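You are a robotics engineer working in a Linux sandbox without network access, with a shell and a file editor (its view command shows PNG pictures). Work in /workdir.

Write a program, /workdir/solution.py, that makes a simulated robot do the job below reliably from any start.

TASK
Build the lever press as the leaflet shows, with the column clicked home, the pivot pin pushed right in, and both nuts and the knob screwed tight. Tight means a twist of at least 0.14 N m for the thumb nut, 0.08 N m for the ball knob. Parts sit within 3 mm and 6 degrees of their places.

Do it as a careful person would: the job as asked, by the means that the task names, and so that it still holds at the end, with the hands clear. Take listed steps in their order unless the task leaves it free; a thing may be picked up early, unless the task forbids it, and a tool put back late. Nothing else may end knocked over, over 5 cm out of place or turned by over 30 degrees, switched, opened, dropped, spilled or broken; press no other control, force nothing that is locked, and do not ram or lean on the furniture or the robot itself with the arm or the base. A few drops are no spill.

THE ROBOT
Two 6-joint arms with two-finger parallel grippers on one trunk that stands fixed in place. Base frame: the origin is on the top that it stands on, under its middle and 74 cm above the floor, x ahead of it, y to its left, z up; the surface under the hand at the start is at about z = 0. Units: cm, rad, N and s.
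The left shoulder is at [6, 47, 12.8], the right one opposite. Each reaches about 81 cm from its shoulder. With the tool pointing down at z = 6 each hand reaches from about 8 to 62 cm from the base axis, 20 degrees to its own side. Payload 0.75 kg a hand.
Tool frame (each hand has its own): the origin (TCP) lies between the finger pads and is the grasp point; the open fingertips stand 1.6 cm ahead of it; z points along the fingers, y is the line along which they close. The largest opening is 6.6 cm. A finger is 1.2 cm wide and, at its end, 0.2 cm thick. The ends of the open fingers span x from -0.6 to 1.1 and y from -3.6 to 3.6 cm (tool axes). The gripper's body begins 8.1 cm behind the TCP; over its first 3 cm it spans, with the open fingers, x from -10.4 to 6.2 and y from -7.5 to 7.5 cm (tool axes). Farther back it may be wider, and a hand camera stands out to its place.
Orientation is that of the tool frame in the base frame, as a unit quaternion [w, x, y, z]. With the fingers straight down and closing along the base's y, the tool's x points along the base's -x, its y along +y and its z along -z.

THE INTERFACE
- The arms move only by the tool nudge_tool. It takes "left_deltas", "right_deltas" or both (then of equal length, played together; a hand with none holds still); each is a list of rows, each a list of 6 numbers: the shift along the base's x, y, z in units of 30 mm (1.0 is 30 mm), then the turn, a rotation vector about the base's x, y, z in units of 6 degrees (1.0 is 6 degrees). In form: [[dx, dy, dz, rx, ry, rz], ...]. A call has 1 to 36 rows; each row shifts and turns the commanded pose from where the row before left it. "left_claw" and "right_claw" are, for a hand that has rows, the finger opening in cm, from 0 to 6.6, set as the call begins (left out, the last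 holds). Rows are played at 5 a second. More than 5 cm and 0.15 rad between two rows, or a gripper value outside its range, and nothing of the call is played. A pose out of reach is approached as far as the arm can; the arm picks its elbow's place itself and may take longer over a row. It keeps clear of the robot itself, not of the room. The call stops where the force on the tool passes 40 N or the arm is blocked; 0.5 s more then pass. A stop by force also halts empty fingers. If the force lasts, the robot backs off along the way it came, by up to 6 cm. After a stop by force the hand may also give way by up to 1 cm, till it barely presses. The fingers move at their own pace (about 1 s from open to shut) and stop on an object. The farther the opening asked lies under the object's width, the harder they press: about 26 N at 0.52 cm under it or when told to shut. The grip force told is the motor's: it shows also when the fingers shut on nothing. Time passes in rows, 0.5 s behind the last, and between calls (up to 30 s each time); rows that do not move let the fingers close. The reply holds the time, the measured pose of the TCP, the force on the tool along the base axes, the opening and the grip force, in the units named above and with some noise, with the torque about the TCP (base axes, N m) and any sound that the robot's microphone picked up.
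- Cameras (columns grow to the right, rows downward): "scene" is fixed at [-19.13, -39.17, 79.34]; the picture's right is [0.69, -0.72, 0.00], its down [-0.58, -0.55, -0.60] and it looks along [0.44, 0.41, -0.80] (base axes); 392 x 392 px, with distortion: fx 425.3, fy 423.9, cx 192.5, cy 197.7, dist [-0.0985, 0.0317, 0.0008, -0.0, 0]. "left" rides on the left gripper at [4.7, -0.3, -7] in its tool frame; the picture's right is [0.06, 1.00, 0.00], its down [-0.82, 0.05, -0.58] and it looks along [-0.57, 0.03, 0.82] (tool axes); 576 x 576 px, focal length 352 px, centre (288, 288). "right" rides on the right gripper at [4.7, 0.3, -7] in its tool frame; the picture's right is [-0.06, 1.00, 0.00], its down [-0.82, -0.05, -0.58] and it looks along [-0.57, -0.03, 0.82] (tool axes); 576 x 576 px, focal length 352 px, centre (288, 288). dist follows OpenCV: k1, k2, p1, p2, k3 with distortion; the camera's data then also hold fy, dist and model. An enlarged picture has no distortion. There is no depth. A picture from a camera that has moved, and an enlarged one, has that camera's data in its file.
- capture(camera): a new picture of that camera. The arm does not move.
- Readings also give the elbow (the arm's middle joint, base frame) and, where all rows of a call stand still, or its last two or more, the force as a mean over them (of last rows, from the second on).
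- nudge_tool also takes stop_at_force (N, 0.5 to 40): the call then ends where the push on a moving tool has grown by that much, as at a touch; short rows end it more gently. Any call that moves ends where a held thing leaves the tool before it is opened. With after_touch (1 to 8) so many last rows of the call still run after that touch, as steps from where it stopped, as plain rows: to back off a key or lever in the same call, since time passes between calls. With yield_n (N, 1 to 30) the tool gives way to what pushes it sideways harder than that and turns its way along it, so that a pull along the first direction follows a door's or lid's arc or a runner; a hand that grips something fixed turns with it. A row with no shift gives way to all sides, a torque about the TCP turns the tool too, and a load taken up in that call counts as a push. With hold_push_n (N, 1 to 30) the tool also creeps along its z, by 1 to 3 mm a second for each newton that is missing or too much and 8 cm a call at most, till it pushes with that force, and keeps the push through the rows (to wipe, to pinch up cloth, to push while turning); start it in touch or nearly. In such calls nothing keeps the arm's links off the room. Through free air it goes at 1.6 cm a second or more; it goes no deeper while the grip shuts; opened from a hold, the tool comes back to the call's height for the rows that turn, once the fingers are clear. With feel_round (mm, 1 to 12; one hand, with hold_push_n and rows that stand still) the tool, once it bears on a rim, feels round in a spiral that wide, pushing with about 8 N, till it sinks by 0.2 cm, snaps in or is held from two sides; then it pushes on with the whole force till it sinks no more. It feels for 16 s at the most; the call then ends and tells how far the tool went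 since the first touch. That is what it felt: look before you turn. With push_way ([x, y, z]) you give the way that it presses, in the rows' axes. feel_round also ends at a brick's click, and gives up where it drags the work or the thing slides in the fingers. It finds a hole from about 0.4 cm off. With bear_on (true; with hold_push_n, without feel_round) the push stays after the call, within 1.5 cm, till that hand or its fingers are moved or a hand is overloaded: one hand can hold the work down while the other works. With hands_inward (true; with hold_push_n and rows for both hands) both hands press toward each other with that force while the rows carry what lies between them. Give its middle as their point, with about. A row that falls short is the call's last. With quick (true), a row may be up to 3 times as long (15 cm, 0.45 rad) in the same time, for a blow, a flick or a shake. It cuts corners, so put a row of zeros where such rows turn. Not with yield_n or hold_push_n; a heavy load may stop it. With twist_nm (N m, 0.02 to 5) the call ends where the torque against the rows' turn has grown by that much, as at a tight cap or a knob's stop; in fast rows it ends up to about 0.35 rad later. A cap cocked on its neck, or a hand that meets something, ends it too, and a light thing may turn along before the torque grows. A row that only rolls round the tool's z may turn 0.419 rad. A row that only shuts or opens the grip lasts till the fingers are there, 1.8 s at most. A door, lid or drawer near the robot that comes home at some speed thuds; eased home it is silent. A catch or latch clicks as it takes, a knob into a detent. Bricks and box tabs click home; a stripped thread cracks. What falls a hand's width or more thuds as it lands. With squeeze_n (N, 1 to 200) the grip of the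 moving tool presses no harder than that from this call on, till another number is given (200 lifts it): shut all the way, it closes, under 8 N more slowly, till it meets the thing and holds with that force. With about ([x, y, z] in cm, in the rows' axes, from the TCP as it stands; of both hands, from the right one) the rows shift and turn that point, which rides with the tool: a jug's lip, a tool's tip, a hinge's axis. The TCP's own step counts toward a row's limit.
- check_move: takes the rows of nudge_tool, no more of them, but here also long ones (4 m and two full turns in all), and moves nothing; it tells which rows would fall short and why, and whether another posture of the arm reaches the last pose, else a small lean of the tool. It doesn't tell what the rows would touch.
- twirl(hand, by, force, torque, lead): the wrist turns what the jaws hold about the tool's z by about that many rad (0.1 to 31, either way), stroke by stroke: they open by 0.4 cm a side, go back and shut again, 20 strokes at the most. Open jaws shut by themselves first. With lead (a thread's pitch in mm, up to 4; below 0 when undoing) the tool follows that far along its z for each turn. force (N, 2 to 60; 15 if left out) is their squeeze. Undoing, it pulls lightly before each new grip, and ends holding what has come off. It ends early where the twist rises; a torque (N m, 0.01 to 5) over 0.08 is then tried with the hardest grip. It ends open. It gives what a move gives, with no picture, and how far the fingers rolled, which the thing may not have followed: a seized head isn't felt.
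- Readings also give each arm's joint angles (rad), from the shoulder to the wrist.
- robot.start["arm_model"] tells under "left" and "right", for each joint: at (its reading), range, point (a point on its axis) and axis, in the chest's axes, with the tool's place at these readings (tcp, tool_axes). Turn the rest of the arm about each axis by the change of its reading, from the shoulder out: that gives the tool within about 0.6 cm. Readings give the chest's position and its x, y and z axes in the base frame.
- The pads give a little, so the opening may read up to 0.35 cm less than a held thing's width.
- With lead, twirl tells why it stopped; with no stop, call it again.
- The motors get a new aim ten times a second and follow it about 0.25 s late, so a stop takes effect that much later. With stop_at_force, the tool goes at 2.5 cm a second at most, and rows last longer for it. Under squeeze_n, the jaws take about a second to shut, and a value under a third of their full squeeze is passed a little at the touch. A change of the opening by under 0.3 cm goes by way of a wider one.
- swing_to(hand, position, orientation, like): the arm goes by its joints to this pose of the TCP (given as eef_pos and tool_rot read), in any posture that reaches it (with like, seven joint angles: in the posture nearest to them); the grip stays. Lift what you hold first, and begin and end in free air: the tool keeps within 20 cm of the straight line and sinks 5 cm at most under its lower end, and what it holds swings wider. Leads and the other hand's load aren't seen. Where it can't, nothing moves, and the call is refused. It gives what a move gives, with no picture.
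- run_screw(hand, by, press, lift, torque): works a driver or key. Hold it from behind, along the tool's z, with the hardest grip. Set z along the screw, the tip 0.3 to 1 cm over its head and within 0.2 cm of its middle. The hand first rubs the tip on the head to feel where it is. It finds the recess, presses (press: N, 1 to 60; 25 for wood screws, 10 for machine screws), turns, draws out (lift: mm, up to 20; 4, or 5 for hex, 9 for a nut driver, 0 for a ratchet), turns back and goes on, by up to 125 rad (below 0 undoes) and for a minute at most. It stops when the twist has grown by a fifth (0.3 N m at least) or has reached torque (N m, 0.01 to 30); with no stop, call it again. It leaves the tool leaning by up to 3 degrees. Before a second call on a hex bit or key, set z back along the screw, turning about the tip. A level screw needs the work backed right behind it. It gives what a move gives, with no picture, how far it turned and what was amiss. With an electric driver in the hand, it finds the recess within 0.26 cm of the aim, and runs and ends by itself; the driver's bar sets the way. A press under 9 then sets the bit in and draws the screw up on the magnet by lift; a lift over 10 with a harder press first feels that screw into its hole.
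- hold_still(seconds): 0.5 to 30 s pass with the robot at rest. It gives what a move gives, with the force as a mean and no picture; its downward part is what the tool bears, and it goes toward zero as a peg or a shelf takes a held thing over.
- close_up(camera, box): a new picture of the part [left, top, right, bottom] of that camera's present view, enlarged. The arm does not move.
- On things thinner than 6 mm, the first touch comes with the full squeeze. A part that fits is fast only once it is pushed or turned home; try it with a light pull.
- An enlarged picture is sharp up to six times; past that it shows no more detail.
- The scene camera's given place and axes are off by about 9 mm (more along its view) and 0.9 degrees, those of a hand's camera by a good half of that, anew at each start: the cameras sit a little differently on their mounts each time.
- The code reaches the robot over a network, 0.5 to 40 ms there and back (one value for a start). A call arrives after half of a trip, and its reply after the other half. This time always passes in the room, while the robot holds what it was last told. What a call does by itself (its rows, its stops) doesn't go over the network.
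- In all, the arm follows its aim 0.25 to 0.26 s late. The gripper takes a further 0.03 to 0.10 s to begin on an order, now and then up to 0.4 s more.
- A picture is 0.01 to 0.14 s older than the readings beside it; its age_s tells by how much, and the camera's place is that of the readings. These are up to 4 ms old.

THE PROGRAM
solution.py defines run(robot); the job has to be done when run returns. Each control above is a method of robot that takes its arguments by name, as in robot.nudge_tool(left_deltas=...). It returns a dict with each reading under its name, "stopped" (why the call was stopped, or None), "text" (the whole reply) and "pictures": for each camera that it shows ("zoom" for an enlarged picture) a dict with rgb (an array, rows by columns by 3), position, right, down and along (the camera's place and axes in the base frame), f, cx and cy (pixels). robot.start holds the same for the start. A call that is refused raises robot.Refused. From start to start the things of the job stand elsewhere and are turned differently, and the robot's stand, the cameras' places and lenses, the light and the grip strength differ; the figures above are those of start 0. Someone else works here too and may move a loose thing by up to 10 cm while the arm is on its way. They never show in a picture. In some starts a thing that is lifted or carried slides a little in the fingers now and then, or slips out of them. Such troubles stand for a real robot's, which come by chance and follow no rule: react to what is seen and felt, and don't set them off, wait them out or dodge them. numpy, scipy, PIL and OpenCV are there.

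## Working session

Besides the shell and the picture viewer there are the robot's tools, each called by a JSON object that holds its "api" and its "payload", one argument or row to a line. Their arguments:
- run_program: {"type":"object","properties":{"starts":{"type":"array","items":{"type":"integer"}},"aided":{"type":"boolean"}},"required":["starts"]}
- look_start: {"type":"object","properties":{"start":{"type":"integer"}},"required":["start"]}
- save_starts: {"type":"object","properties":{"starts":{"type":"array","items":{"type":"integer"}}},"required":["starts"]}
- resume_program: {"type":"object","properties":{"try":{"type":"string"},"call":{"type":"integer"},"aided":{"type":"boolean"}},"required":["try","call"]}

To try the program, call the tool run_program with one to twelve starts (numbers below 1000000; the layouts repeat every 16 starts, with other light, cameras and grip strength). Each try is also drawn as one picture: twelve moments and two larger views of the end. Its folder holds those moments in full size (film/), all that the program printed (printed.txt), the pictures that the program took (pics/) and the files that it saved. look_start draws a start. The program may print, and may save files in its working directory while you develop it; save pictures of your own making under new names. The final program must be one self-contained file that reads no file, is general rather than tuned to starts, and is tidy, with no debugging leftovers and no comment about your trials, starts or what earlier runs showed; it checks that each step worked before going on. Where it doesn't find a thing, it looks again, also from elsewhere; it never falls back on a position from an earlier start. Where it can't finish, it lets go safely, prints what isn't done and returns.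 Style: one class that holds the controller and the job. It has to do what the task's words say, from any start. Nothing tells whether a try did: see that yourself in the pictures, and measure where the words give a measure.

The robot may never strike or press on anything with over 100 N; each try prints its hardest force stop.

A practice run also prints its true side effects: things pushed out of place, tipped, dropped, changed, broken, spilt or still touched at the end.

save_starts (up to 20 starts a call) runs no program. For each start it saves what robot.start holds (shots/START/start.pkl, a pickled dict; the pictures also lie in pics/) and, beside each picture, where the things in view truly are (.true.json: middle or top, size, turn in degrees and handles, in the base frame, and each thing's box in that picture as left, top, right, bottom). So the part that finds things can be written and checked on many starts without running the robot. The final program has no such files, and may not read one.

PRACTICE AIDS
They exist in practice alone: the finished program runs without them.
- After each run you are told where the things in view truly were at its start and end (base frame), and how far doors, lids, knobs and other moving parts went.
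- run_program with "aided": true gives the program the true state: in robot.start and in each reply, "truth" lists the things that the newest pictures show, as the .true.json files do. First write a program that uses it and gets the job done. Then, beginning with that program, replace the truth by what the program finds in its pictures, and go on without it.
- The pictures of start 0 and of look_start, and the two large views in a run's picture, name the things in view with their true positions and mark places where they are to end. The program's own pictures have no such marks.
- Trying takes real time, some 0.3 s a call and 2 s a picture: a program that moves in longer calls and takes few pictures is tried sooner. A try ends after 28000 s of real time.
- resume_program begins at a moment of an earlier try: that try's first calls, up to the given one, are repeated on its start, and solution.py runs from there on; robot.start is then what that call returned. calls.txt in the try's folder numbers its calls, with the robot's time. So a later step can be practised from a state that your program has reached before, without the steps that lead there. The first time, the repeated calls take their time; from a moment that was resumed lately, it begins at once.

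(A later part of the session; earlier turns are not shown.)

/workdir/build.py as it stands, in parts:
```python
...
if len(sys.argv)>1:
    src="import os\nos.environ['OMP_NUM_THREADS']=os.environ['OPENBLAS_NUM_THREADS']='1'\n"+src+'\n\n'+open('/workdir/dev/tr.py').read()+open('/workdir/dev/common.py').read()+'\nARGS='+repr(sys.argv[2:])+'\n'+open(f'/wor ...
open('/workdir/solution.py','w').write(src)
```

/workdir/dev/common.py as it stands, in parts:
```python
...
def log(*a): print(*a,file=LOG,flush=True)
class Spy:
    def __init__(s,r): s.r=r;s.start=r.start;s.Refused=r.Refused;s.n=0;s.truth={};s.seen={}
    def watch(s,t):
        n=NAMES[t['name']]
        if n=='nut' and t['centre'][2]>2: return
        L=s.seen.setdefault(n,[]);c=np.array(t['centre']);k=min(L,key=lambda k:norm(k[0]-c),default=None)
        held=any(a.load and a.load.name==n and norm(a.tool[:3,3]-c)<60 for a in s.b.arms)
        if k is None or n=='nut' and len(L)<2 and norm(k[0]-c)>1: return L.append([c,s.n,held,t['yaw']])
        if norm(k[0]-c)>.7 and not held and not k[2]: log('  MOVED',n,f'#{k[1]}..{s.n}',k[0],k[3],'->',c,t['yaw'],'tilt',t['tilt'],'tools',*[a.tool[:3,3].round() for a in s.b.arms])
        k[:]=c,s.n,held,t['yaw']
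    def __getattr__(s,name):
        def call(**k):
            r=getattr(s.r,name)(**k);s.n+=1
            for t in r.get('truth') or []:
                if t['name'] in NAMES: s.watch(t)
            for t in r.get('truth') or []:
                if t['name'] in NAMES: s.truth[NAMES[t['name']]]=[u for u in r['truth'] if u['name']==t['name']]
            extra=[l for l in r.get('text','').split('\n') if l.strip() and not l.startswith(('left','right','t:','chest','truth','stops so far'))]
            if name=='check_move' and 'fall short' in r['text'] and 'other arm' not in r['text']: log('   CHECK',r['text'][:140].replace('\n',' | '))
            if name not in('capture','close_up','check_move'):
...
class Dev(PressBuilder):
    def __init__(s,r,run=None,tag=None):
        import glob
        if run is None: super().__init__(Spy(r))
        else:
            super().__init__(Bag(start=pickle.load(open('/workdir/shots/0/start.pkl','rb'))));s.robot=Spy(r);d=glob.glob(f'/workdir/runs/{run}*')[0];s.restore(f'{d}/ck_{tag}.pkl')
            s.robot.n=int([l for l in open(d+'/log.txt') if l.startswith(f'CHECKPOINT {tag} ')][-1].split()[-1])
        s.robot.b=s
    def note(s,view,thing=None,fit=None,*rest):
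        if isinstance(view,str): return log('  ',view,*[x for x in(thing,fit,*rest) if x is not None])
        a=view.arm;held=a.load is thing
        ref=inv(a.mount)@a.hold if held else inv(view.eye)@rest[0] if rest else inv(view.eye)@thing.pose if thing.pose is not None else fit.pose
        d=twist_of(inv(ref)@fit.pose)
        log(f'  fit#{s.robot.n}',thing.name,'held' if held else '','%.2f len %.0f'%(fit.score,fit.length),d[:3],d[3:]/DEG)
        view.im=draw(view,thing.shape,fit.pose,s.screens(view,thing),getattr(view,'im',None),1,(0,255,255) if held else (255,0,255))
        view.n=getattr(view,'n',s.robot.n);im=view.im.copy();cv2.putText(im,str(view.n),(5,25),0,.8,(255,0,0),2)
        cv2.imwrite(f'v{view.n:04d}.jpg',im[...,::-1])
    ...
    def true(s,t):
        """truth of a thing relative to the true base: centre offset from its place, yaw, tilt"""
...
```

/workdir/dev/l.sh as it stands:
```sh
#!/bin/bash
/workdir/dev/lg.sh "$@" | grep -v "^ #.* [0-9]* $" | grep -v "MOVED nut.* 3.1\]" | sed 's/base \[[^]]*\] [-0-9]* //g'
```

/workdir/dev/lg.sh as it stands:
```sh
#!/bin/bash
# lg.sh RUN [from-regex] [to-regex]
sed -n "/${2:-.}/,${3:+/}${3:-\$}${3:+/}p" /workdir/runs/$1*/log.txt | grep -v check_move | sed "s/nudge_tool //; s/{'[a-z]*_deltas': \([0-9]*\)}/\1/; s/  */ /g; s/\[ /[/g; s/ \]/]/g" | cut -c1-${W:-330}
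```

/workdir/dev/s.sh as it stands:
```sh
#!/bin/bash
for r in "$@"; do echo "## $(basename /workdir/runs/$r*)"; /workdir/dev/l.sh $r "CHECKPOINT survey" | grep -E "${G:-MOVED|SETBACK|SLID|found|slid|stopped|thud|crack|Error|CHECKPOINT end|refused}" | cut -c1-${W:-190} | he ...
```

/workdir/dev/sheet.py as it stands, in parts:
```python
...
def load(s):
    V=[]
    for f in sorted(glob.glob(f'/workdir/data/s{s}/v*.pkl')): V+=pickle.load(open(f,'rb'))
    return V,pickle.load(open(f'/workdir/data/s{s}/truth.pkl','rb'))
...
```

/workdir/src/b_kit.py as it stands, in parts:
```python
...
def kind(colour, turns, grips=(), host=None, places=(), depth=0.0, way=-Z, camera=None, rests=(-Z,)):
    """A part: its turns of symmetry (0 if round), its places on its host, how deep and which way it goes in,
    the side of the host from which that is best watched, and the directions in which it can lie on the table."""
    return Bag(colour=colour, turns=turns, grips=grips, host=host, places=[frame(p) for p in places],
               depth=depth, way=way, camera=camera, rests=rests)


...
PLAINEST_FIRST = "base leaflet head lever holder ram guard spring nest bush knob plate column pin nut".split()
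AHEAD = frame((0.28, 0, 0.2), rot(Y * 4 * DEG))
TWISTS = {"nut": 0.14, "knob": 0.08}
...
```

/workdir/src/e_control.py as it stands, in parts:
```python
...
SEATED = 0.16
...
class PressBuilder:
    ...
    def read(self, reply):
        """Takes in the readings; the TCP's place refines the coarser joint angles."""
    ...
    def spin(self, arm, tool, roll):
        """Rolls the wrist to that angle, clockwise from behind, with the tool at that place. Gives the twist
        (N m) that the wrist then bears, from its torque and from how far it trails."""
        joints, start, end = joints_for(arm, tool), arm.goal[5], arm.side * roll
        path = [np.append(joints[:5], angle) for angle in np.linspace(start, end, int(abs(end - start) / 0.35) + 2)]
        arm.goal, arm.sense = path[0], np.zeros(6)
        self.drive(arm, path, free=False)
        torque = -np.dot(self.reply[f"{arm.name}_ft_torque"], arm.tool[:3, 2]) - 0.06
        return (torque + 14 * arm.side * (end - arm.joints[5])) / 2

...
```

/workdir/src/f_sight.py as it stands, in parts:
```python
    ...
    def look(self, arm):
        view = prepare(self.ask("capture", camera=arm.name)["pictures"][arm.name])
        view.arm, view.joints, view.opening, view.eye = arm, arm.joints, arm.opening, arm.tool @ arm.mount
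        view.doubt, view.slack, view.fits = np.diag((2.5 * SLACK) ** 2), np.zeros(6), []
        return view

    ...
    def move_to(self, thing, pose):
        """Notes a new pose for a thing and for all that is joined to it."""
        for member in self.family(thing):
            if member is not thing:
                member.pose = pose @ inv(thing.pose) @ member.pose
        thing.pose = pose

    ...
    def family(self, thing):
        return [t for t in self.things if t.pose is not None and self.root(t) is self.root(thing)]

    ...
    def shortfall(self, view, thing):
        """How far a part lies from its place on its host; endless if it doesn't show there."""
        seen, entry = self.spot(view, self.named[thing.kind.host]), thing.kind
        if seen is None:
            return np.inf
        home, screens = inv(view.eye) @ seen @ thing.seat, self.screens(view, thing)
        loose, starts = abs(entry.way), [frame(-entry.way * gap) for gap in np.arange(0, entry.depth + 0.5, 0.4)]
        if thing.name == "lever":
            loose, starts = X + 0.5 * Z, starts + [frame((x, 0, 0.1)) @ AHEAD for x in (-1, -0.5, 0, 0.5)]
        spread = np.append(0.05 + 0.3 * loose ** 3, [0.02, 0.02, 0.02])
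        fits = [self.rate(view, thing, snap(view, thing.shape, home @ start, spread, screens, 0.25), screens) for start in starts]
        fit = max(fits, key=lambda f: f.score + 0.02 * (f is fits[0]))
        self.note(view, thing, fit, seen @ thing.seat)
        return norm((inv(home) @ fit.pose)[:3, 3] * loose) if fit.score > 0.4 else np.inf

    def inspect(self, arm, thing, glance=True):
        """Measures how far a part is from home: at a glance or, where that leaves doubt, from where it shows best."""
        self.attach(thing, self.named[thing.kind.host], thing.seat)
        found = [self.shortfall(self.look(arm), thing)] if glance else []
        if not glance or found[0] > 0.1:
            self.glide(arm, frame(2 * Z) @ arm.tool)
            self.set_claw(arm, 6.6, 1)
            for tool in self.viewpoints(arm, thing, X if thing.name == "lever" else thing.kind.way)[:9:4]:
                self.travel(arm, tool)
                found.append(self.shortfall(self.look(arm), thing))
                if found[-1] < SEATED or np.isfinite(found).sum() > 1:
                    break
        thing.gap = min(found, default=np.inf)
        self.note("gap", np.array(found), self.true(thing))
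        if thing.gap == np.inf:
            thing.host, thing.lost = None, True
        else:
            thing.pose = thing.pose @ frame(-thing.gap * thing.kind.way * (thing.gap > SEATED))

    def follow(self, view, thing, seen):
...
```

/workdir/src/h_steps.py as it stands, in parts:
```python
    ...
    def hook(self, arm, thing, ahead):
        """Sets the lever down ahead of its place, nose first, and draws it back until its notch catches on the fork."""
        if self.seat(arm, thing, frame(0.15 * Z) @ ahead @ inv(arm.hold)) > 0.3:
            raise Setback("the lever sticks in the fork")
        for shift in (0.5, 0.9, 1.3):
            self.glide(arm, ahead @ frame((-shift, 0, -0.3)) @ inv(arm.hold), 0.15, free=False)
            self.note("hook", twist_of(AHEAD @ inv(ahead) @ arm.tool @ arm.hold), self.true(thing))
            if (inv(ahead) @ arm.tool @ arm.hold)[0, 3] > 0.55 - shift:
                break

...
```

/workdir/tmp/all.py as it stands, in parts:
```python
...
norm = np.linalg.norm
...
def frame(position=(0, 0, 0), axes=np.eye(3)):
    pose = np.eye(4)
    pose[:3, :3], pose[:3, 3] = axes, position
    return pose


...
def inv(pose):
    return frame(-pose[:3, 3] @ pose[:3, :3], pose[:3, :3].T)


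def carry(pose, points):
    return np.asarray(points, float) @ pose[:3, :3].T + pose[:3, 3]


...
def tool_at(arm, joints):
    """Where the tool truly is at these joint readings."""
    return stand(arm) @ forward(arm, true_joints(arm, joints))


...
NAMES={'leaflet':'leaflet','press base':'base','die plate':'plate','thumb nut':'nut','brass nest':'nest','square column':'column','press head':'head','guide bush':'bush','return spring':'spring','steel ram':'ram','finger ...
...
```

```bash
cd /workdir && W=220 dev/lg.sh 047_start22 "CHECKPOINT survey" "CHECKPOINT nut" | grep -v "MOVED nut" | grep -B14 -A14 SETBACK | head -70; W=200 dev/l.sh 047_start22 | grep -E "found|=====|slid"; grep -n "CHECK l\|=====" runs/047_start26/log.txt | cut -c1-100 | awk -F: '{print $1": "$2}' | uniq -f1 -c | head -40
```

```text
 #69 swing_to l t=124 {} [-12.7 35.23 3.81] F [-1.7 -1. 7.2] w 5.58 0 
 #70 l t=126 6 [-12.74 35.23 1.8] F [-1.6 -2.3 11.3] w 5.58 0 
 fit#71 plate 0.70 len 84 [-0. 0.03 0.01] [-0.01 -0.08 0.01]
 #72 l t=127 4 [-12.69 35.25 1.79] F [-0.3 0.3 10.4] w 3.97 30 
 took [0.04 0.09 -0.01] 3.97
 #73 l t=129 7 [-12.97 35.01 6.33] F [-8.6 -5. -16.4] w 3.94 30 
 SLID TRUE [15.11 -46. 3.1] yaw 4 tilt 19 z [3.0, 7.0] base [20.5, -0.4] -158 0
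 fit#74 plate held 0.73 len 87 [-0. -0.17 0.02] [-18.87 0.93 0.97]
 #78 l t=137 36 [21.8 1.34 15.29] F [1.4 -6.3 5.4] w 3.95 29 
 #79 l t=139 4 [21.97 0.74 6.63] F [-8.2 22.7 -3.5] w 3.95 30 
 fit#80 plate held 0.75 len 86 [-0. 0.01 -0.36] [-8.88 0.88 -0.67]
 fit#80 base 0.73 len 51 [0.17 -0.14 0.] [0.01 -0.46 0.01]
 #81 l t=140 6 [20.21 -1.58 6.56] F [-10.5 30.8 -7.5] w 3.95 30 stopped in row 5 (left hand): the force on the tool passed its limit at 40 N (the readings are from after the stop)
 #82 swing_to l t=141 {} [20.17 -1.51 6.13] F [6.9 -24.8 -0.8] w 3.95 30 
 SETBACK the left arm was stopped on its way
 #83 l t=142 4 [20.16 -1.5 6.09] F [8.6 -23.7 -1.3] w 3.95 30 
 #84 l t=143 2 [20.14 -1.58 6.47] F [-2.7 11.1 -4.7] w 3.95 30 
 CHECK left hand would fall short: row 12, 13, 14, 15, 16, 17 (row 12: the arm would meet the robot's body; short by 1.7 cm and 0.297 rad; another 
 #87 l t=151 36 [6.33 7.73 25.12] F [-4.2 -15.7 3.6] w 3.95 30 
 #88 l t=154 11 [4.96 8.45 5.06] F [1. -0.6 4.2] w 3.95 30 
 fit#89 plate held 0.72 len 86 [0.01 -0. -0.] [-0.02 -0.97 -0.03]
 #90 l t=156 5 [5.03 8.36 2.79] F [-0.6 3.8 1.8] w 3.95 29 
 #91 l t=157 6 [5.17 8.24 1.76] F [-0.5 -1. 10.2] w 3.95 30 
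 #92 l t=158 2 [5.33 8.37 1.78] F [3.3 5.3 -3.4] w 3.95 30 
 #93 l t=160 4 [5.32 8.35 1.8] F [2.7 1.7 -1.6] w 5.35 0 
 #94 l t=162 9 [5.72 8.49 6.28] F [2.7 0.8 -10.2] w 5.35 0 
 fit#95 plate 0.68 len 90 [-0.14 0.23 -0.05] [-0.45 0.16 0.73]
 ===== plate left 4.7 0 False False
 #96 l t=164 2 [5.71 8.45 6.41] F [-0.5 -2.4 -7.3] w 5.59 0 
 found base 0.65 [-0. -0. -1.] [20.84 -2.7 0.]
 found head 0.69 [-0. -0. -1.] [19.81 27.76 0.]
 found lever 0.72 [-0. -0. -1.] [14.22 -17.7 0.]
 found holder 0.64 [-0. -0. -1.] [29.68 -17.49 0.]
 found spring 0.71 [-0. -0. -1.] [41.25 -31.26 0.]
 found nest 0.58 [-0. -0. -1.] [2.39 28.53 -0.]
 found bush 0.6 [-0. -0. -1.] [16.34 11.88 0.]
 found knob 0.74 [-0. -0. -1.] [0.16 -30.97 0.]
 found plate 0.57 [-0. -0. -1.] [-11.48 36.57 -0.]
 found column 0.59 [-0. -0. -1.] [26.14 30.47 -0.]
 found pin 0.65 [-0. -0. -1.] [11.25 -26.88 0.87]
 found nut 0.65 [-0. -0. -1.] [24.49 37.73 0.]
 found nut 0.66 [-0. -0. -1.] [34.59 -15.83 0.]
 ===== plate left 3.4 8 False False
 ===== plate left 4.7 0 False False
 ===== nut left 4.8 0 False False
      1 62:    ===== plate left 3.0 0 False False
      1 101:    ===== nut left 2.0 0 False False
     14 222:    CHECK left hand would fall short
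      1 236:    ===== nut left 4.1 0 False False
      1 375:    ===== nest left 1.8 0 False False
     18 469:    CHECK left hand would fall short
      1 558:    ===== nest left 2.9 8 False False
      1 659:    ===== guard right 2.2 0 False False
      1 765:    ===== column left 0.1 0 False False
      1 875:    ===== head left 0.2 0 False False
      1 1017:    ===== bush right 5.1 -16 False False
      1 1139:    ===== spring right 1.4 0 False False
      1 1255:    ===== ram right 2.0 -8 False False
      1 1374:    ===== lever right 2.6 0 False False
      1 1655:    ===== pin right 2.1 16 False False
      1 1817:    ===== knob right 0.2 0 False False
```

```bash
cd /workdir && W=220 dev/lg.sh 047_start26 "===== nest" "CHECKPOINT nest"| grep -v "MOVED nut" | grep -v CHECK.l | head -90
```

```text
 ===== nest left 1.8 0 False False
 #324 l t=499 2 [23.63 -3.43 7.38] F [-5.1 9.5 0.9] w 3.82 0 
 #326 l t=508 36 [35.59 27.73 16.74] F [13.6 -8.4 2.9] w 3.82 0 
 #327 l t=510 9 [33.29 35.01 7.82] F [0.5 -0.5 7.] w 3.82 0 
 fit#328 nest 0.65 len 41 [0.03 -0.1 0.05] [-0.23 -0.57 0.42]
 #329 l t=511 3 [33.36 34.86 6.86] F [1.4 1.1 7.1] w 3.82 0 
 #330 l t=512 5 [33.41 34.93 4.86] F [1.5 0.1 5.9] w 3.82 0 
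 fit#331 nest 0.65 len 40 [-0. 0.02 -0.03] [-0.01 0.08 0.13]
 #332 l t=514 7 [33.44 35.04 2.94] F [1.2 -0.2 6.5] w 3.82 0 
 fit#333 nest 0.65 len 39 [-0.02 -0.05 -0.02] [-0.01 0.02 -0.1]
 #334 l t=516 4 [33.47 35. 2.86] F [3.2 -2.3 9.6] w 2.14 28 
 took [-0. -0.05 0.01] 2.14
 #335 l t=518 7 [33.37 34.91 7.3] F [1.6 0.4 -11.5] w 2.14 28 
 fit#336 nest held 0.63 len 38 [-0.01 -0.02 -0.07] [-0.02 0.39 0.06]
 #338 l t=525 28 [15.04 -5.38 7.48] F [0.9 -3.2 3.9] w 2.15 28 
 SLID TRUE [3.1 1.75 2.23] yaw 0 tilt 1 z [3.7, 6.0] base [16.2, -1.0] -129 0
 fit#339 nest held 0.66 len 37 [-0.01 0.03 -0.75] [0.39 0.39 0.31]
 fit#339 plate 0.74 len 57 [-0.05 0.13 -0.] [0.56 -0.09 -0.16]
 #340 l t=527 6 [15.41 -1.75 8.01] F [3.6 -21.1 -2.4] w 2.15 28 
 #341 l t=528 5 [15.59 -1.73 6.86] F [0.4 -3.6 4.8] w 2.15 28 
 fit#342 nest held 0.65 len 37 [0.02 0.07 0.09] [0.72 -0.44 -0.05]
 fit#342 plate 0.75 len 24 [0.03 -0.04 0.02] [-0.23 0.02 0.3]
 #343 l t=530 3 [16.56 -1.72 8.01] F [-0.7 -1.1 -10.3] w 2.15 28 
 #344 swing_to l t=530 {} [15.69 -1.91 7.15] F [1.6 -0.7 10.2] w 2.15 28 
 #345 l t=531 3 [16.44 -1.7 7.68] F [-0.6 -0.7 -9.6] w 2.14 28 
 #346 swing_to l t=532 {} [15.56 -1.87 6.83] F [2.5 -3.5 14.5] w 2.16 28 
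 #347 l t=533 3 [16.41 -1.59 7.6] F [-0.6 -2.9 -9.4] w 2.14 28 
 #348 swing_to l t=534 {} [15.48 -1.85 6.72] F [1. -1.7 14.2] w 2.16 29 
 settled [0.01 -0.06 1.54] TRUE [0.11 0.36 1.64] yaw 0 tilt 26 z [2.4, 6.0] base [16.2, -1.0] -129 0
 #349 l t=536 6 [15.19 -1.68 5.84] F [0.1 3.2 18.9] w 2.17 28 
 entered [-0.32 0.15 0.67] TRUE [0.09 0.22 0.94] yaw 0 tilt 48 z [1.3, 5.6] base [16.2, -1.1] -129 0
 entered [-0.32 0.15 0.67] TRUE [0.09 0.22 0.94] yaw 0 tilt 48 z [1.3, 5.6] base [16.2, -1.1] -129 0
 SLID TRUE [0.09 0.22 0.94] yaw 0 tilt 48 z [1.3, 5.6] base [16.2, -1.1] -129 0
 fit#350 nest held 0.61 len 35 [-0.07 -1.53 0.64] [-48.41 2.01 -1.08]
 entered [0.84 -0.85 1.31] TRUE [0.09 0.22 0.94] yaw 0 tilt 48 z [1.3, 5.6] base [16.2, -1.1] -129 0
 #351 l t=538 5 [14.98 -1.55 6.46] F [1. 0.8 -9.6] w 2.17 28 
 SETBACK the left arm has no clear way
 #370 l t=540 4 [15.02 -1.56 6.59] F [1.2 -1.3 -8.3] w 2.17 28 
 #371 l t=541 2 [15.01 -1.57 6.61] F [3.8 -10.6 -1.3] w 2.17 28 
 #373 l t=546 19 [9.13 8.8 5.91] F [0.4 2.4 3.7] w 2.15 28 
 fit#374 nest held 0.65 len 35 [-0.01 0.11 -0.33] [-0.76 0.78 0.02]
 #375 l t=547 4 [9.35 8.71 4.75] F [-0.5 -0.2 3.7] w 2.15 28 
 #376 l t=549 6 [9.45 8.53 3.81] F [-0.5 3.9 10.4] w 2.15 28 
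 #377 l t=550 2 [9.45 8.53 3.82] F [-1.3 1.1 -0.8] w 2.15 28 
 #378 l t=551 4 [9.46 8.53 3.82] F [-1.2 0.4 0.1] w 3.54 0 
 #379 l t=554 9 [9.4 8.68 8.12] F [0. -0.2 -9.2] w 3.54 0 
 fit#380 nest 0.70 len 38 [-0.06 0.09 -0.05] [-0.13 0.32 -0.57]
 ===== nest left 2.9 8 False False
 #383 l t=555 2 [9.38 8.57 8.2] F [3.5 -5.6 -7.3] w 3.85 0 
 #386 l t=559 15 [7.03 8.55 8.23] F [0.5 0. 5.1] w 3.85 0 
 fit#387 nest 0.66 len 41 [0.03 -0.02 -0.1] [0.35 -0.06 0.33]
 #388 l t=560 3 [7.05 8.57 7.12] F [0.4 -0.8 6.6] w 3.85 0 
 #389 l t=562 6 [7.21 8.67 5.05] F [-1.2 -2.2 6.8] w 3.85 0 
 fit#390 nest 0.65 len 41 [0.01 0. 0.01] [0.17 0.03 -0.33]
 #391 l t=564 6 [7.26 8.59 3.05] F [-1.2 -1.8 6.2] w 3.85 0 
 fit#392 nest 0.65 len 40 [0.01 -0. -0.] [0.08 0.03 -0.09]
 #393 l t=565 4 [7.25 8.59 2.92] F [-0.2 3.7 5.7] w 2.18 28 
 took [-0.08 -0.04 -0.11] 2.18
 #394 l t=567 7 [7.11 8.87 7.09] F [-1. -0.6 -11.3] w 2.18 28 
 fit#395 nest held 0.68 len 40 [0.01 0.01 -0.03] [0.1 0.19 -0.15]
 #398 l t=573 23 [15.26 -5.56 7.42] F [-0.9 -2. 3.9] w 2.18 28 
 fit#399 nest held 0.62 len 40 [-0.05 0.01 0.02] [-0.52 0.88 0.17]
 fit#399 plate 0.75 len 61 [-0.02 -0.04 -0.01] [-0.08 0.04 0.14]
 #400 l t=575 6 [15.57 -1.96 6.92] F [5.8 -24.6 -1.9] w 2.18 28 
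 #401 l t=576 5 [15.66 -1.89 5.92] F [-0.1 -2.8 4.4] w 2.18 28 
 fit#402 nest held 0.61 len 40 [-0. 0.03 0.05] [0.55 0.06 0.12]
 fit#402 plate 0.69 len 25 [0.05 -0.06 0.07] [0.22 -0.05 -0.16]
 #403 l t=578 3 [16.64 -1.79 7.36] F [1. -2.5 -9.1] w 2.18 28 
 #404 swing_to l t=578 {} [15.58 -1.98 5.84] F [1.4 -3.3 4.3] w 2.18 28 
 #405 l t=579 3 [16.5 -1.79 7.27] F [0.2 -1.1 -9.9] w 2.18 28 
 #406 swing_to l t=580 {} [15.52 -1.9 5.75] F [1.2 -1.9 4.3] w 2.18 28 
 settled [0.03 0.04 1.4] TRUE [-0.09 -0.18 1.44] yaw 0 tilt 1 z [2.8, 5.2] base [16.2, -1.1] -129 0
 #407 l t=582 6 [15.52 -1.99 4.64] F [2.8 -5.1 4.] w 2.18 28 
 entered [0.03 -0.05 0.3] TRUE [-0.02 -0.12 0.44] yaw 0 tilt 1 z [1.7, 4.2] base [16.2, -1.1] -129 0
 entered [0.03 -0.05 0.3] TRUE [-0.02 -0.12 0.44] yaw 0 tilt 1 z [1.7, 4.2] base [16.2, -1.1] -129 0
 fit#408 nest held 0.61 len 39 [0. -0.07 -0.01] [-1.4 -0.08 0.04]
 entered [0.09 -0.09 0.29] TRUE [-0.02 -0.12 0.44] yaw 0 tilt 1 z [1.7, 4.2] base [16.2, -1.1] -129 0
 #409 l t=583 3 [15.57 -2.04 4.33] F [-5.7 19.1 1.8] w 2.18 28 
 left [0.06 -0.08 -0.03] TRUE [-0.02 -0.12 0.04] yaw 0 tilt 1 z [1.4, 3.8] base [16.2, -1.1] -129 0
 #410 l t=584 2 [15.57 -2.04 4.35] F [1. 1.3 -2.5] w 2.18 28 
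 #411 l t=586 4 [15.59 -2.09 4.36] F [3.2 -11.6 0.2] w 3.57 0 
 #412 l t=588 9 [15.56 -2. 8.96] F [-0.2 -1.7 -8.5] w 3.57 0 
 fit#413 plate 0.69 len 35 [0.01 -0.03 0.11] [-0.4 0.04 0.39]
 fit#413 nest 0.67 len 36 [0.07 0.04 -0.05] [0.95 -1.97 -0.67]
 gap [0.05] TRUE [-0.02 -0.12 0.04] yaw 0 tilt 0 z [1.4, 3.7] base [16.2, -1.1] -129 0
CHECKPOINT nest real 347 cpu 48 413
```

```bash
cd /workdir && ls runs/047_start22 | grep -v "^v" ; ls shots; cat dev/lay.py dev/pl.py dev/sheet.py; python3 - <<'E'
import json,glob
for f in glob.glob('/workdir/shots/6/pics/*.true.json'):
    d=json.load(open(f)); print(f)
    for t in d if isinstance(d,list) else d['things']: print('  ',t['name'],t['centre'],t['yaw'])
E
```

```text
calls.txt
ck_end.pkl
ck_nut.pkl
ck_plate.pkl
ck_survey.pkl
film
film.png
log.txt
pics
printed.txt
solution.py
0
1
10
11
12
13
14
15
2
3
4
5
6
7
8
9
exec(open('/workdir/dev/off.py').read())
import json
def layout(s):
    R=Bag(start=pickle.load(open(f'/workdir/shots/{s%16}/start.pkl','rb')));b=PressBuilder(R)
    T=all_truth([dict(truth=(lambda j:j if isinstance(j,list) else j['things'])(json.load(open(f)))) for f in glob.glob(f'/workdir/shots/{s}/pics/*.true.json')])
    f=[f for f in glob.glob('/workdir/data/sv/*.pkl') if int(os.path.basename(f)[:-4])%16==s]
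    if f: T=all_truth(pickle.load(open(f[0],'rb')))
    for t in b.things:
        for k,(n,p) in enumerate(T):
            if n==t.name: t.pose=p;T.pop(k);break
    for n in IN_HOLDER:
        if b.named['holder'].pose is not None: b.attach(b.named[n],b.named['holder'],IN_HOLDER[n])
    b.allowed=lambda *a,**k:True
    return b
exec(open('/workdir/dev/lay.py').read())
for s in map(int,sys.argv[1:]):
    b=layout(s);b.allowed=lambda *a,**k:True;out=[];t0=time.time()
    B=b.named['base'].pose
    for t in b.things:
        if not t.kind.host: continue
        if t.pose is None: out.append(t.name+'?')
        else:
            try: p=b.plan(t);out.append(t.name+':%s%s%.1f/%.1f'%(p.arm.name[0],'' if p.stop is None else '>',p.cost,p.hold.cost))
            except Setback: out.append(t.name+':--')
        b.attach(t,b.named[t.kind.host],t.seat)
    print(s,B[:2,3],round(heading(B)/DEG),' '.join(out),round(time.time()-t0))
import pickle,numpy as np,cv2,sys
def sheet(ims,path,n=3,s=576):
    ims=[cv2.resize(i,(s,s),interpolation=cv2.INTER_AREA) for i in ims]
    while len(ims)%n: ims.append(np.zeros_like(ims[0]))
    cv2.imwrite(path,np.vstack([np.hstack(ims[i:i+n]) for i in range(0,len(ims),n)])[...,::-1])
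def gam(im,g=0.7): return (255*(im/255.)**g).astype(np.uint8)
import glob
def load(s):
    V=[]
    for f in sorted(glob.glob(f'/workdir/data/s{s}/v*.pkl')): V+=pickle.load(open(f,'rb'))
    return V,pickle.load(open(f'/workdir/data/s{s}/truth.pkl','rb'))
def dec(p):
    p=dict(p)
    if p['rgb'].ndim<3: p['rgb']=cv2.imdecode(p['rgb'],1)
    return p
/workdir/shots/6/pics/000_scene.true.json
   press base [20.5, -0.4, 1.9] -158.0
   die plate [-10.9, 36.6, 0.5] -156.0
   brass nest [2.9, 28.4, 1.2] 47.0
   press head [20.1, 24.3, 4.4] -96.0
   guide bush [16.6, 11.7, 1.9] 119.0
   return spring [40.9, -31.6, 1.1] 106.0
   steel ram [30.5, -14.8, 5.2] -104.0
   finger guard [29.3, -19.9, 3.4] -104.0
   red lever [8.3, -17.8, 1.6] 180.0
   pivot pin [11.6, -26.8, 0.9] -89.0
   thumb nut [11.2, 21.1, 0.7] -106.0
   thumb nut [25.0, 37.3, 0.7] 78.0
   square column [26.6, 30.1, 5.6] -61.0
   ball knob [-0.1, -30.7, 1.4] -52.0
   wooden holder [29.9, -17.4, 1.5] -104.0
   leaflet [46.4, 4.8, 13.3] -89.0
/workdir/shots/6/pics/000_right.true.json
   press base [20.5, -0.4, 1.9] -158.0
   die plate [-10.9, 36.6, 0.5] -156.0
   brass nest [2.9, 28.4, 1.2] 47.0
   press head [20.1, 24.3, 4.4] -96.0
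   guide bush [16.6, 11.7, 1.9] 119.0
   return spring [40.9, -31.6, 1.1] 106.0
   steel ram [30.5, -14.8, 5.2] -104.0
   finger guard [29.3, -19.9, 3.4] -104.0
   red lever [8.3, -17.8, 1.6] 180.0
   pivot pin [11.6, -26.8, 0.9] -89.0
   thumb nut [11.2, 21.1, 0.7] -106.0
   thumb nut [25.0, 37.3, 0.7] 78.0
   square column [26.6, 30.1, 5.6] -61.0
   ball knob [-0.1, -30.7, 1.4] -52.0
   wooden holder [29.9, -17.4, 1.5] -104.0
   leaflet [46.4, 4.8, 13.3] -89.0
/workdir/shots/6/pics/000_left.true.json
   press base [20.5, -0.4, 1.9] -158.0
   die plate [-10.9, 36.6, 0.5] -156.0
   brass nest [2.9, 28.4, 1.2] 47.0
   press head [20.1, 24.3, 4.4] -96.0
   guide bush [16.6, 11.7, 1.9] 119.0
   return spring [40.9, -31.6, 1.1] 106.0
   steel ram [30.5, -14.8, 5.2] -104.0
   finger guard [29.3, -19.9, 3.4] -104.0
   red lever [8.3, -17.8, 1.6] 180.0
   pivot pin [11.6, -26.8, 0.9] -89.0
   thumb nut [11.2, 21.1, 0.7] -106.0
   thumb nut [25.0, 37.3, 0.7] 78.0
   square column [26.6, 30.1, 5.6] -61.0
   ball knob [-0.1, -30.7, 1.4] -52.0
   wooden holder [29.9, -17.4, 1.5] -104.0
   leaflet [46.4, 4.8, 13.3] -89.0
```

```bash
cd /workdir && ls runs/047_start22/pics | head -8; ls runs/047_start22/pics | wc -l; cat runs/047_start22/pics/$(ls runs/047_start22/pics | grep json | sed -n 5p); head -5 runs/047_start22/calls.txt; du -sh runs; df -h /workdir | tail -1; cat dev/sv.py | head -30; ls data/sv
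```

```text
000_left.json
000_left.png
000_right.json
000_right.png
000_scene.json
000_scene.png
007_left.json
007_left.png
98
{"position": [24.88, 12.86, 30.93], "right": [0.3472, -0.9335, -0.09], "down": [-0.7485, -0.3337, 0.5731], "along": [-0.565, -0.1316, -0.8145], "f": 352.4, "cx": 288.0, "cy": 288.0, "age_s": 0.02}1 3.8 s nudge_tool
2 4.5 s swing_to
3 9.0 s nudge_tool
4 9.8 s swing_to
5 12.7 s nudge_tool
1.1G	runs
/dev/vda        252G  2.8G   79G   4% /
import sys,pickle
for f in 'a_geom b_kit c_vision d_arm'.split(): exec(open(f'/workdir/src/{f}.py').read())
np.set_printoptions(precision=2,suppress=True,linewidth=200)
SURVEY=[(62,38,24,0,0,0),(68,40,22,0,-100,0),(66,40,22,10,100,0),(88,30,26,5,-20,0),(140,19,27,-5,0,0),(105,19,27,-5,0,0),(70,19,27,-5,0,0),(40,36,25,5,15,0),(10,38,25,5,-15,0),(0,19,27,-5,0,0),(35,19,27,-5,0,0)]
def enc(p):
    p=dict(p);p['rgb']=cv2.imencode('.png',np.asarray(p['rgb']))[1];return p
def run(robot):
    arms=[Bag(name=n,side=s,shoulder=np.array([6,-47*s,12.81]),errors=np.zeros(17)) for n,s in(('left',-1),('right',1))];out=[];st=robot.start
    for a in arms: a.q=np.delete(st[a.name+'_joint angles'],2)
    def go(a,q):
        P=[forward(a,x) for x in [a.q]+joint_line(a.q,q,.6)];a.q=q
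        rows=[[*(n[:3,3]-p[:3,3])/3,*rotvec(n[:3,:3]@p[:3,:3].T)/6/DEG] for p,n in zip(P,P[1:])]+[[0]*6]
        for i in range(0,len(rows),36): st=robot.nudge_tool(**{a.name+'_deltas':rows[i:i+36]})
        return st
    for a in arms: go(a,backward(a,polar_pose(a,35,19,27,-5)))
    for a in arms:
        for s in SURVEY:
            st=go(a,backward(a,polar_pose(a,*s)));r=robot.capture(camera=a.name)
            out.append(dict(h=a.name,pic=enc(r['pictures'][a.name]),st={k:v for k,v in st.items() if k not in('pictures','text','truth')},truth=r.get('truth')))
    pickle.dump(out,open('survey.pkl','wb'))
0.pkl
1.pkl
10.pkl
2.pkl
3.pkl
4.pkl
6.pkl
8.pkl
```

```bash
cd /workdir && python3 - <<'E'
import re
def sub(f,a,b,n=1):
    s=open(f).read(); assert s.count(a)>=1,(f,a); open(f,'w').write(s.replace(a,b) if n==0 else s.replace(a,b,n))
sub('src/b_kit.py','AHEAD = frame((0.28, 0, 0.2)','AHEAD = frame((0.55, 0, 0.2)')
sub('src/h_steps.py','for shift in (0.5, 0.9, 1.3):','for shift in (0.7, 1.1, 1.5):')
sub('src/h_steps.py',"if (inv(ahead) @ arm.tool @ arm.hold)[0, 3] > 0.55 - shift:","if shift > 1 and (inv(ahead) @ arm.tool @ arm.hold)[0, 3] > 0.55 - shift:")
sub('src/f_sight.py','''        for member in self.family(thing):
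            if member is not thing:''','''        for member in self.family(thing):
            if member is not thing and (thing.done or not thing.host):''')
sub('src/f_sight.py','''        return norm((inv(home) @ fit.pose)[:3, 3] * loose) if fit.score > 0.4 else np.inf''','''        if fit.score < 0.4:
            return np.inf
        thing.offset = inv(home) @ fit.pose
        return norm(thing.offset[:3, 3] * loose)''')
sub('src/f_sight.py','''        else:
            thing.pose = thing.pose @ frame(-thing.gap * thing.kind.way * (thing.gap > SEATED))''','''        elif thing.gap > SEATED:
            thing.pose = thing.pose @ thing.offset''')
sub('src/e_control.py',"14 * arm.side * (end - arm.joints[5])","14 * arm.side * (arm.goal - arm.joints)[5]")
sub('dev/common.py','''        k[:]=c,s.n,held,t['yaw']
''','''        k[:]=c,s.n,held,t['yaw']
    def held(s,r):
        for a in s.b.arms:
            L=[t for t in r.get('truth') or [] if a.load and NAMES.get(t['name'])==a.load.name]
            if not a.load: s.rel.pop(a.name,0)
            if not L or a.name+'_joint angles' not in r: continue
            T=tool_at(a,np.delete(r[a.name+'_joint angles'],2));t=min(L,key=lambda t:norm(T[:3,3]-t['centre']));rel=carry(inv(T),t['centre']);old=s.rel.get(a.name)
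            if old is not None and norm(rel-old)>.4 and not a.exit.any(): log('  SLIP',a.load.name,f'#{s.n}',rel-old,'tool',T[:3,3].round(),'at',t['centre'],'tilt',t['tilt'],'w',r[a.name+'_width'])
            s.rel[a.name]=rel
''')
sub('dev/common.py',"s.seen={}","s.seen={};s.rel={}")
sub('dev/common.py',"s.n+=1\n","s.n+=1;s.held(r)\n")
sub('dev/common.py','''    def note(s,view''','''    def look(s,arm):
        v=super().look(arm)
        with open('looks.pkl','ab') as f: pickle.dump(dict(n=s.robot.n,h=arm.name,st={k:x for k,x in s.reply.items() if k not in('pictures','text','truth')},truth=[t for L in s.robot.truth.values() for t in L]),f)
        return v
    def note(s,view''')
sub('dev/common.py',"        if run is None: super().__init__(Spy(r))","        if run is None: super().__init__(Spy(r));pickle.dump(dict(r.start),open('start.pkl','wb'))")
sub('dev/s.sh','MOVED|SETBACK','MOVED|SLIP|SETBACK')
E
python3 build.py full
```

```text
(no output)
```

{"api": "run_program", "payload": {
  "starts": [16,17,19,20,21,22,23,25,27,28,29,31],
  "aided": true
}}

```text
start 16: the simulator could not run this start; take another

start 17: the simulator could not run this start; take another

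start 19: the simulator could not run this start; take another

start 20: the program ran to its end; ended at 284 s after 273 calls; force stops 2, the hardest at 40 N; side effects: none; picture: runs/048_start20/film.png
truly, at the start (base frame, cm): press base middle [19.5, 4.4, 1.9], turned 36.0 degrees; die plate middle [16.3, 24.3, 0.5], turned -17.0 degrees; brass nest middle [36.0, 19.3, 1.2], turned 29.0 degrees; press head middle [27.0, 41.7, 4.4], turned 169.0 degrees; guide bush middle [9.9, -8.6, 1.9], turned -75.0 degrees; return spring middle [17.4, -26.0, 1.1], turned 90.0 degrees; steel ram middle [34.0, -19.3, 5.2], turned -121.0 degrees; finger guard middle [31.4, -23.7, 3.4], turned -121.0 degrees; red lever middle [21.4, -19.5, 1.6], turned -95.0 degrees; pivot pin middle [14.0, -20.4, 0.9], turned -125.0 degrees; thumb nut middle [-6.3, 27.6, 0.7], turned 43.0 degrees; thumb nut middle [17.6, 40.2, 0.7], turned 0.0 degrees; square column middle [22.9, 27.6, 5.6], turned -62.0 degrees; ball knob middle [17.7, -32.4, 1.4], turned 90.0 degrees; wooden holder middle [32.7, -21.5, 1.5], turned -121.0 degrees; leaflet middle [50.1, 12.5, 13.3], turned -88.0 degrees
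truly, at the end (base frame, cm): press base middle [19.7, 1.8, 1.9], turned 37.0 degrees; die plate middle [20.1, 2.0, 1.9], turned 37.0 degrees; brass nest middle [36.0, 19.3, 1.2], turned 29.0 degrees; press head middle [27.0, 41.7, 4.4], turned 169.0 degrees; guide bush middle [9.9, -8.6, 1.9], turned -75.0 degrees; return spring middle [17.4, -26.0, 1.1], turned 90.0 degrees; steel ram middle [34.0, -19.3, 5.2], turned -121.0 degrees; finger guard middle [31.4, -23.7, 3.4], turned -121.0 degrees; red lever middle [21.4, -19.5, 1.6], turned -95.0 degrees; pivot pin middle [14.0, -20.4, 0.9], turned -125.0 degrees; thumb nut middle [-6.3, 27.6, 0.7], turned 43.0 degrees; thumb nut middle [17.6, 40.2, 0.7], turned 0.0 degrees; square column middle [22.9, 27.6, 5.6], turned -62.0 degrees; ball knob middle [17.7, -32.4, 1.4], turned 90.0 degrees; wooden holder middle [32.7, -21.5, 1.5], turned -121.0 degrees; leaflet middle [50.1, 12.5, 13.3], turned -88.0 degrees
Setback: the fingers did not get round the nut.
Setback: the fingers did not get round the nut.
Setback: the fingers did not get round the nut.
Setback: the left arm has no clear way.
Setback: the left arm has no clear way.
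Setback: there is no grip that takes the nut to its place.
Not done: nut, nut, nest, guard, column, head, bush, spring, ram, lever, pin, knob

start 21: the simulator could not run this start; take another

start 22: the program ran to its end; ended at 156 s after 97 calls; force stops 0; side effects: none; picture: runs/048_start22/film.png
truly, at the start (base frame, cm): press base middle [20.5, -0.4, 1.9], turned -158.0 degrees; die plate middle [-10.9, 36.6, 0.5], turned -156.0 degrees; brass nest middle [2.9, 28.4, 1.2], turned 47.0 degrees; press head middle [20.1, 24.3, 4.4], turned -96.0 degrees; guide bush middle [16.6, 11.7, 1.9], turned 119.0 degrees; return spring middle [40.9, -31.6, 1.1], turned 106.0 degrees; steel ram middle [30.5, -14.8, 5.2], turned -104.0 degrees; finger guard middle [29.3, -19.9, 3.4], turned -104.0 degrees; red lever middle [8.3, -17.8, 1.6], turned 180.0 degrees; thumb nut middle [11.2, 21.1, 0.7], turned -106.0 degrees; thumb nut middle [25.0, 37.3, 0.7], turned 78.0 degrees; square column middle [26.6, 30.1, 5.6], turned -61.0 degrees; ball knob middle [-0.1, -30.7, 1.4], turned -52.0 degrees; leaflet middle [46.4, 4.8, 13.3], turned -89.0 degrees; wooden holder middle [29.9, -17.4, 1.5], turned -104.0 degrees
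truly, at the end (base frame, cm): press base middle [20.5, -0.4, 1.9], turned -158.0 degrees; die plate middle [20.1, -0.6, 1.9], turned -158.0 degrees; brass nest middle [2.9, 28.4, 1.2], turned 47.0 degrees; press head middle [20.1, 24.3, 4.4], turned -96.0 degrees; guide bush middle [16.6, 11.7, 1.9], turned 119.0 degrees; return spring middle [40.9, -31.6, 1.1], turned 106.0 degrees; steel ram middle [30.5, -14.8, 5.2], turned -104.0 degrees; finger guard middle [29.3, -19.9, 3.4], turned -104.0 degrees; red lever middle [8.3, -17.8, 1.6], turned 180.0 degrees; pivot pin middle [11.6, -26.8, 0.9], turned -89.0 degrees; thumb nut middle [11.2, 21.1, 0.7], turned -106.0 degrees; ball knob middle [-0.1, -30.7, 1.4], turned -52.0 degrees; leaflet middle [46.4, 4.8, 13.3], turned -89.0 degrees; wooden holder middle [29.9, -17.4, 1.5], turned -104.0 degrees
Setback: there is no grip that takes the nut to its place.
Setback: there is no grip that takes the nut to its place.
Setback: there is no grip that takes the nut to its place.
Setback: there is no grip that takes the nut to its place.
Setback: there is no grip that takes the nut to its place.
Setback: there is no grip that takes the nut to its place.
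Not done: nut, nut, nest, guard, column, head, bush, spring, ram, lever, pin, knob

start 23: the simulator could not run this start; take another

start 25: the simulator could not run this start; take another

start 27: the program did not end by itself; ended at 85 s after 48 calls; force stops 0; side effects: none; picture: runs/048_start27/film.png
truly, at the start (base frame, cm): press base middle [22.9, -13.6, 1.9], turned 76.0 degrees; die plate middle [16.2, 17.5, 0.5], turned 138.0 degrees; brass nest middle [25.4, 32.4, 1.2], turned 22.0 degrees; press head middle [38.8, 15.9, 4.4], turned 129.0 degrees; guide bush middle [28.4, 3.9, 1.9], turned 91.0 degrees; return spring middle [37.0, -3.0, 1.1], turned 129.0 degrees; steel ram middle [41.6, -24.8, 5.2], turned -101.0 degrees; finger guard middle [40.6, -29.9, 3.4], turned -101.0 degrees; red lever middle [33.2, -21.0, 1.6], turned -90.0 degrees; pivot pin middle [17.3, -28.2, 0.9], turned -85.0 degrees; thumb nut middle [18.6, 31.3, 0.7], turned 117.0 degrees; thumb nut middle [34.1, 44.3, 0.7], turned -52.0 degrees; square column middle [40.4, 24.2, 5.6], turned -75.0 degrees; ball knob middle [19.3, -40.4, 1.4], turned -141.0 degrees; wooden holder middle [41.1, -27.3, 1.5], turned -101.0 degrees; leaflet middle [57.2, 9.3, 13.3], turned -91.0 degrees
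truly, at the end (base frame, cm): press base middle [22.9, -13.6, 1.9], turned 76.0 degrees; die plate middle [16.2, 17.5, 0.5], turned 138.0 degrees; brass nest middle [25.4, 32.4, 1.2], turned 22.0 degrees; press head middle [38.8, 15.9, 4.4], turned 129.0 degrees; guide bush middle [28.4, 3.9, 1.9], turned 91.0 degrees; steel ram middle [41.6, -24.8, 5.2], turned -101.0 degrees; finger guard middle [40.6, -29.9, 3.4], turned -101.0 degrees; red lever middle [33.2, -21.0, 1.6], turned -90.0 degrees; pivot pin middle [17.3, -28.2, 0.9], turned -85.0 degrees; thumb nut middle [18.6, 31.3, 0.7], turned 117.0 degrees; thumb nut middle [34.1, 44.3, 0.7], turned -52.0 degrees; square column middle [40.4, 24.2, 5.6], turned -75.0 degrees; ball knob middle [19.3, -40.4, 1.4], turned -141.0 degrees; wooden holder middle [41.1, -27.3, 1.5], turned -101.0 degrees

start 28: the program ran to its end; ended at 188 s after 155 calls; force stops 4, the hardest at 49 N; side effects: none; picture: runs/048_start28/film.png
truly, at the start (base frame, cm): press base middle [30.7, 0.9, 1.9], turned -57.0 degrees; die plate middle [22.9, 26.3, 0.5], turned -35.0 degrees; brass nest middle [36.1, 21.3, 1.2], turned -84.0 degrees; press head middle [45.3, 13.5, 4.4], turned -92.0 degrees; guide bush middle [17.1, 0.4, 1.9], turned -144.0 degrees; return spring middle [41.0, -16.4, 1.1], turned 84.0 degrees; steel ram middle [39.1, -25.9, 5.2], turned -61.0 degrees; finger guard middle [41.6, -30.4, 3.4], turned -61.0 degrees; red lever middle [30.6, -28.2, 1.6], turned -89.0 degrees; pivot pin middle [16.0, -30.2, 0.9], turned -65.0 degrees; thumb nut middle [30.9, 38.9, 0.7], turned -179.0 degrees; thumb nut middle [27.2, 46.6, 0.7], turned -146.0 degrees; square column middle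 [38.4, 28.6, 5.6], turned -102.0 degrees; ball knob middle [26.1, -36.4, 1.4], turned 101.0 degrees; wooden holder middle [40.3, -28.1, 1.5], turned -61.0 degrees; leaflet middle [61.8, 2.1, 13.3], turned -90.0 degrees
truly, at the end (base frame, cm): press base middle [30.7, 0.9, 1.9], turned -57.0 degrees; die plate middle [22.9, 26.3, 0.5], turned -35.0 degrees; brass nest middle [36.1, 21.3, 1.2], turned -84.0 degrees; press head middle [45.3, 13.5, 4.4], turned -92.0 degrees; guide bush middle [17.1, 0.4, 1.9], turned -144.0 degrees; return spring middle [41.0, -16.4, 1.1], turned 84.0 degrees; steel ram middle [39.1, -25.9, 5.2], turned -61.0 degrees; finger guard middle [41.6, -30.4, 3.4], turned -61.0 degrees; red lever middle [30.6, -28.2, 1.6], turned -89.0 degrees; pivot pin middle [16.0, -30.2, 0.9], turned -65.0 degrees; square column middle [38.4, 28.6, 5.6], turned -102.0 degrees; ball knob middle [26.1, -36.4, 1.4], turned 101.0 degrees; wooden holder middle [40.3, -28.1, 1.5], turned -61.0 degrees
Setback: the fingers did not get round the base.
Setback: the fingers did not get round the plate.
Setback: the fingers did not get round the plate.
Setback: the fingers did not get round the plate.
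Setback: the fingers did not get round the plate.
Setback: the fingers did not get round the plate.
Not done: plate, nut, nut, nest, guard, column, head, bush, spring, ram, lever, pin, knob

start 29: the program ran to its end; ended at 1514 s after 880 calls; force stops 0; side effects: none; picture: runs/048_start29/film.png
truly, at the start (base frame, cm): press base middle [25.4, 3.1, 1.9], turned 92.0 degrees; die plate middle [42.0, 10.6, 0.5], turned -156.0 degrees; brass nest middle [33.3, 33.2, 1.2], turned 108.0 degrees; press head middle [51.7, 37.5, 4.4], turned 79.0 degrees; guide bush middle [28.5, -47.0, 1.9], turned -72.0 degrees; return spring middle [14.6, -25.9, 1.1], turned 69.0 degrees; steel ram middle [36.6, -8.4, 5.2], turned -76.0 degrees; finger guard middle [37.9, -13.5, 3.4], turned -76.0 degrees; red lever middle [26.2, -15.3, 1.6], turned 130.0 degrees; pivot pin middle [35.3, -32.8, 0.9], turned -107.0 degrees; thumb nut middle [34.0, 19.2, 0.7], turned -39.0 degrees; thumb nut middle [19.2, 38.6, 0.7], turned -96.0 degrees; square column middle [54.8, 23.5, 5.6], turned -99.0 degrees; ball knob middle [28.1, -37.1, 1.4], turned -53.0 degrees; wooden holder middle [37.3, -10.9, 1.5], turned -76.0 degrees; leaflet middle [59.0, -1.6, 13.3], turned -94.0 degrees
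truly, at the end (base frame, cm): press base middle [18.1, 0.9, 1.9], turned 117.0 degrees; die plate middle [17.8, 1.3, 1.9], turned 117.0 degrees; brass nest middle [17.9, 1.3, 3.0], turned -64.0 degrees; press head middle [19.3, -1.5, 14.8], turned 117.0 degrees; guide bush middle [17.9, 1.3, 12.2], turned -127.0 degrees; return spring middle [4.4, 2.0, 1.1], turned -84.0 degrees; steel ram middle [16.9, 5.0, 6.8], turned 2.0 degrees; finger guard middle [15.2, 6.7, 4.4], turned -63.0 degrees; red lever middle [26.2, -15.3, 1.6], turned 130.0 degrees; pivot pin middle [35.3, -32.8, 0.9], turned -107.0 degrees; thumb nut middle [15.0, -0.1, 3.1], turned -106.0 degrees; thumb nut middle [20.7, 2.7, 3.1], turned -170.0 degrees; ball knob middle [28.1, -37.1, 1.4], turned -53.0 degrees; wooden holder middle [37.2, -10.9, 1.5], turned -75.0 degrees; leaflet middle [59.0, -1.6, 13.3], turned -94.0 degrees; blue carton middle [22.0, -75.0, 1.7], turned 7.0 degrees
Setback: the ram is not home.
Setback: the ram is not where it was.
Setback: the ram is not where it was.
Setback: the ram is not where it was.
Setback: the ram is not where it was.
Setback: the ram is not where it was.
Not done: ram, lever, pin, knob

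start 31: the simulator could not run this start; take another
```

```bash
cd /workdir; ls -d runs/048*; for d in runs/048*; do echo $d $(wc -l < $d/log.txt) $(tail -c 200 $d/printed.txt | tail -1); done 2>&1; dmesg 2>/dev/null | tail -5; cat /sys/fs/cgroup/memory.events /sys/fs/cgroup/memory.max /sys/fs/cgroup/memory.peak 2>/dev/null; free -m; ps aux --sort=-rss | head -8 | cut -c1-200
```

```text
runs/048_start16
runs/048_start17
runs/048_start19
runs/048_start20
runs/048_start21
runs/048_start22
runs/048_start23
runs/048_start25
runs/048_start27
runs/048_start28
runs/048_start29
runs/048_start31
runs/048_start16 27
runs/048_start17 26
runs/048_start19 27
runs/048_start20 269 Not done: nut, nut, nest, guard, column, head, bush, spring, ram, lever, pin, knob
runs/048_start21 26
runs/048_start22 101 Not done: nut, nut, nest, guard, column, head, bush, spring, ram, lever, pin, knob
runs/048_start23 26
runs/048_start25 26
runs/048_start27 27
runs/048_start28 126 Not done: plate, nut, nut, nest, guard, column, head, bush, spring, ram, lever, pin, knob
runs/048_start29 867 Not done: ram, lever, pin, knob
runs/048_start31 27
               total        used        free      shared  buff/cache   available
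Mem:            3984         345        3626          13         236        3639
Swap:              0           0           0
USER       PID %CPU %MEM    VSZ   RSS TTY      STAT START   TIME COMMAND
root         1  0.4  0.3  66116 14044 ?        S<Ll 12:43   1:08 /process_api --firecracker-init --addr 0.0.0.0:2024 --max-ws-buffer-size 32768 --block-local-connections --log-vsock-port 5002 --contro
agent     6011  0.0  0.1   7112  4196 ?        R    16:45   0:00 ps aux --sort=-rss
agent     6013  0.0  0.0   7696  3384 ?        S    16:45   0:00 cut -c1-200
agent     5941  0.0  0.0   6008  3252 ?        S    16:45   0:00 bash /dev/fd/3
agent     6012  0.0  0.0   7696  3204 ?        S    16:45   0:00 head -8
agent      486  0.0  0.0   6008  3180 ?        Ss   12:43   0:00 bash /dev/fd/3
```

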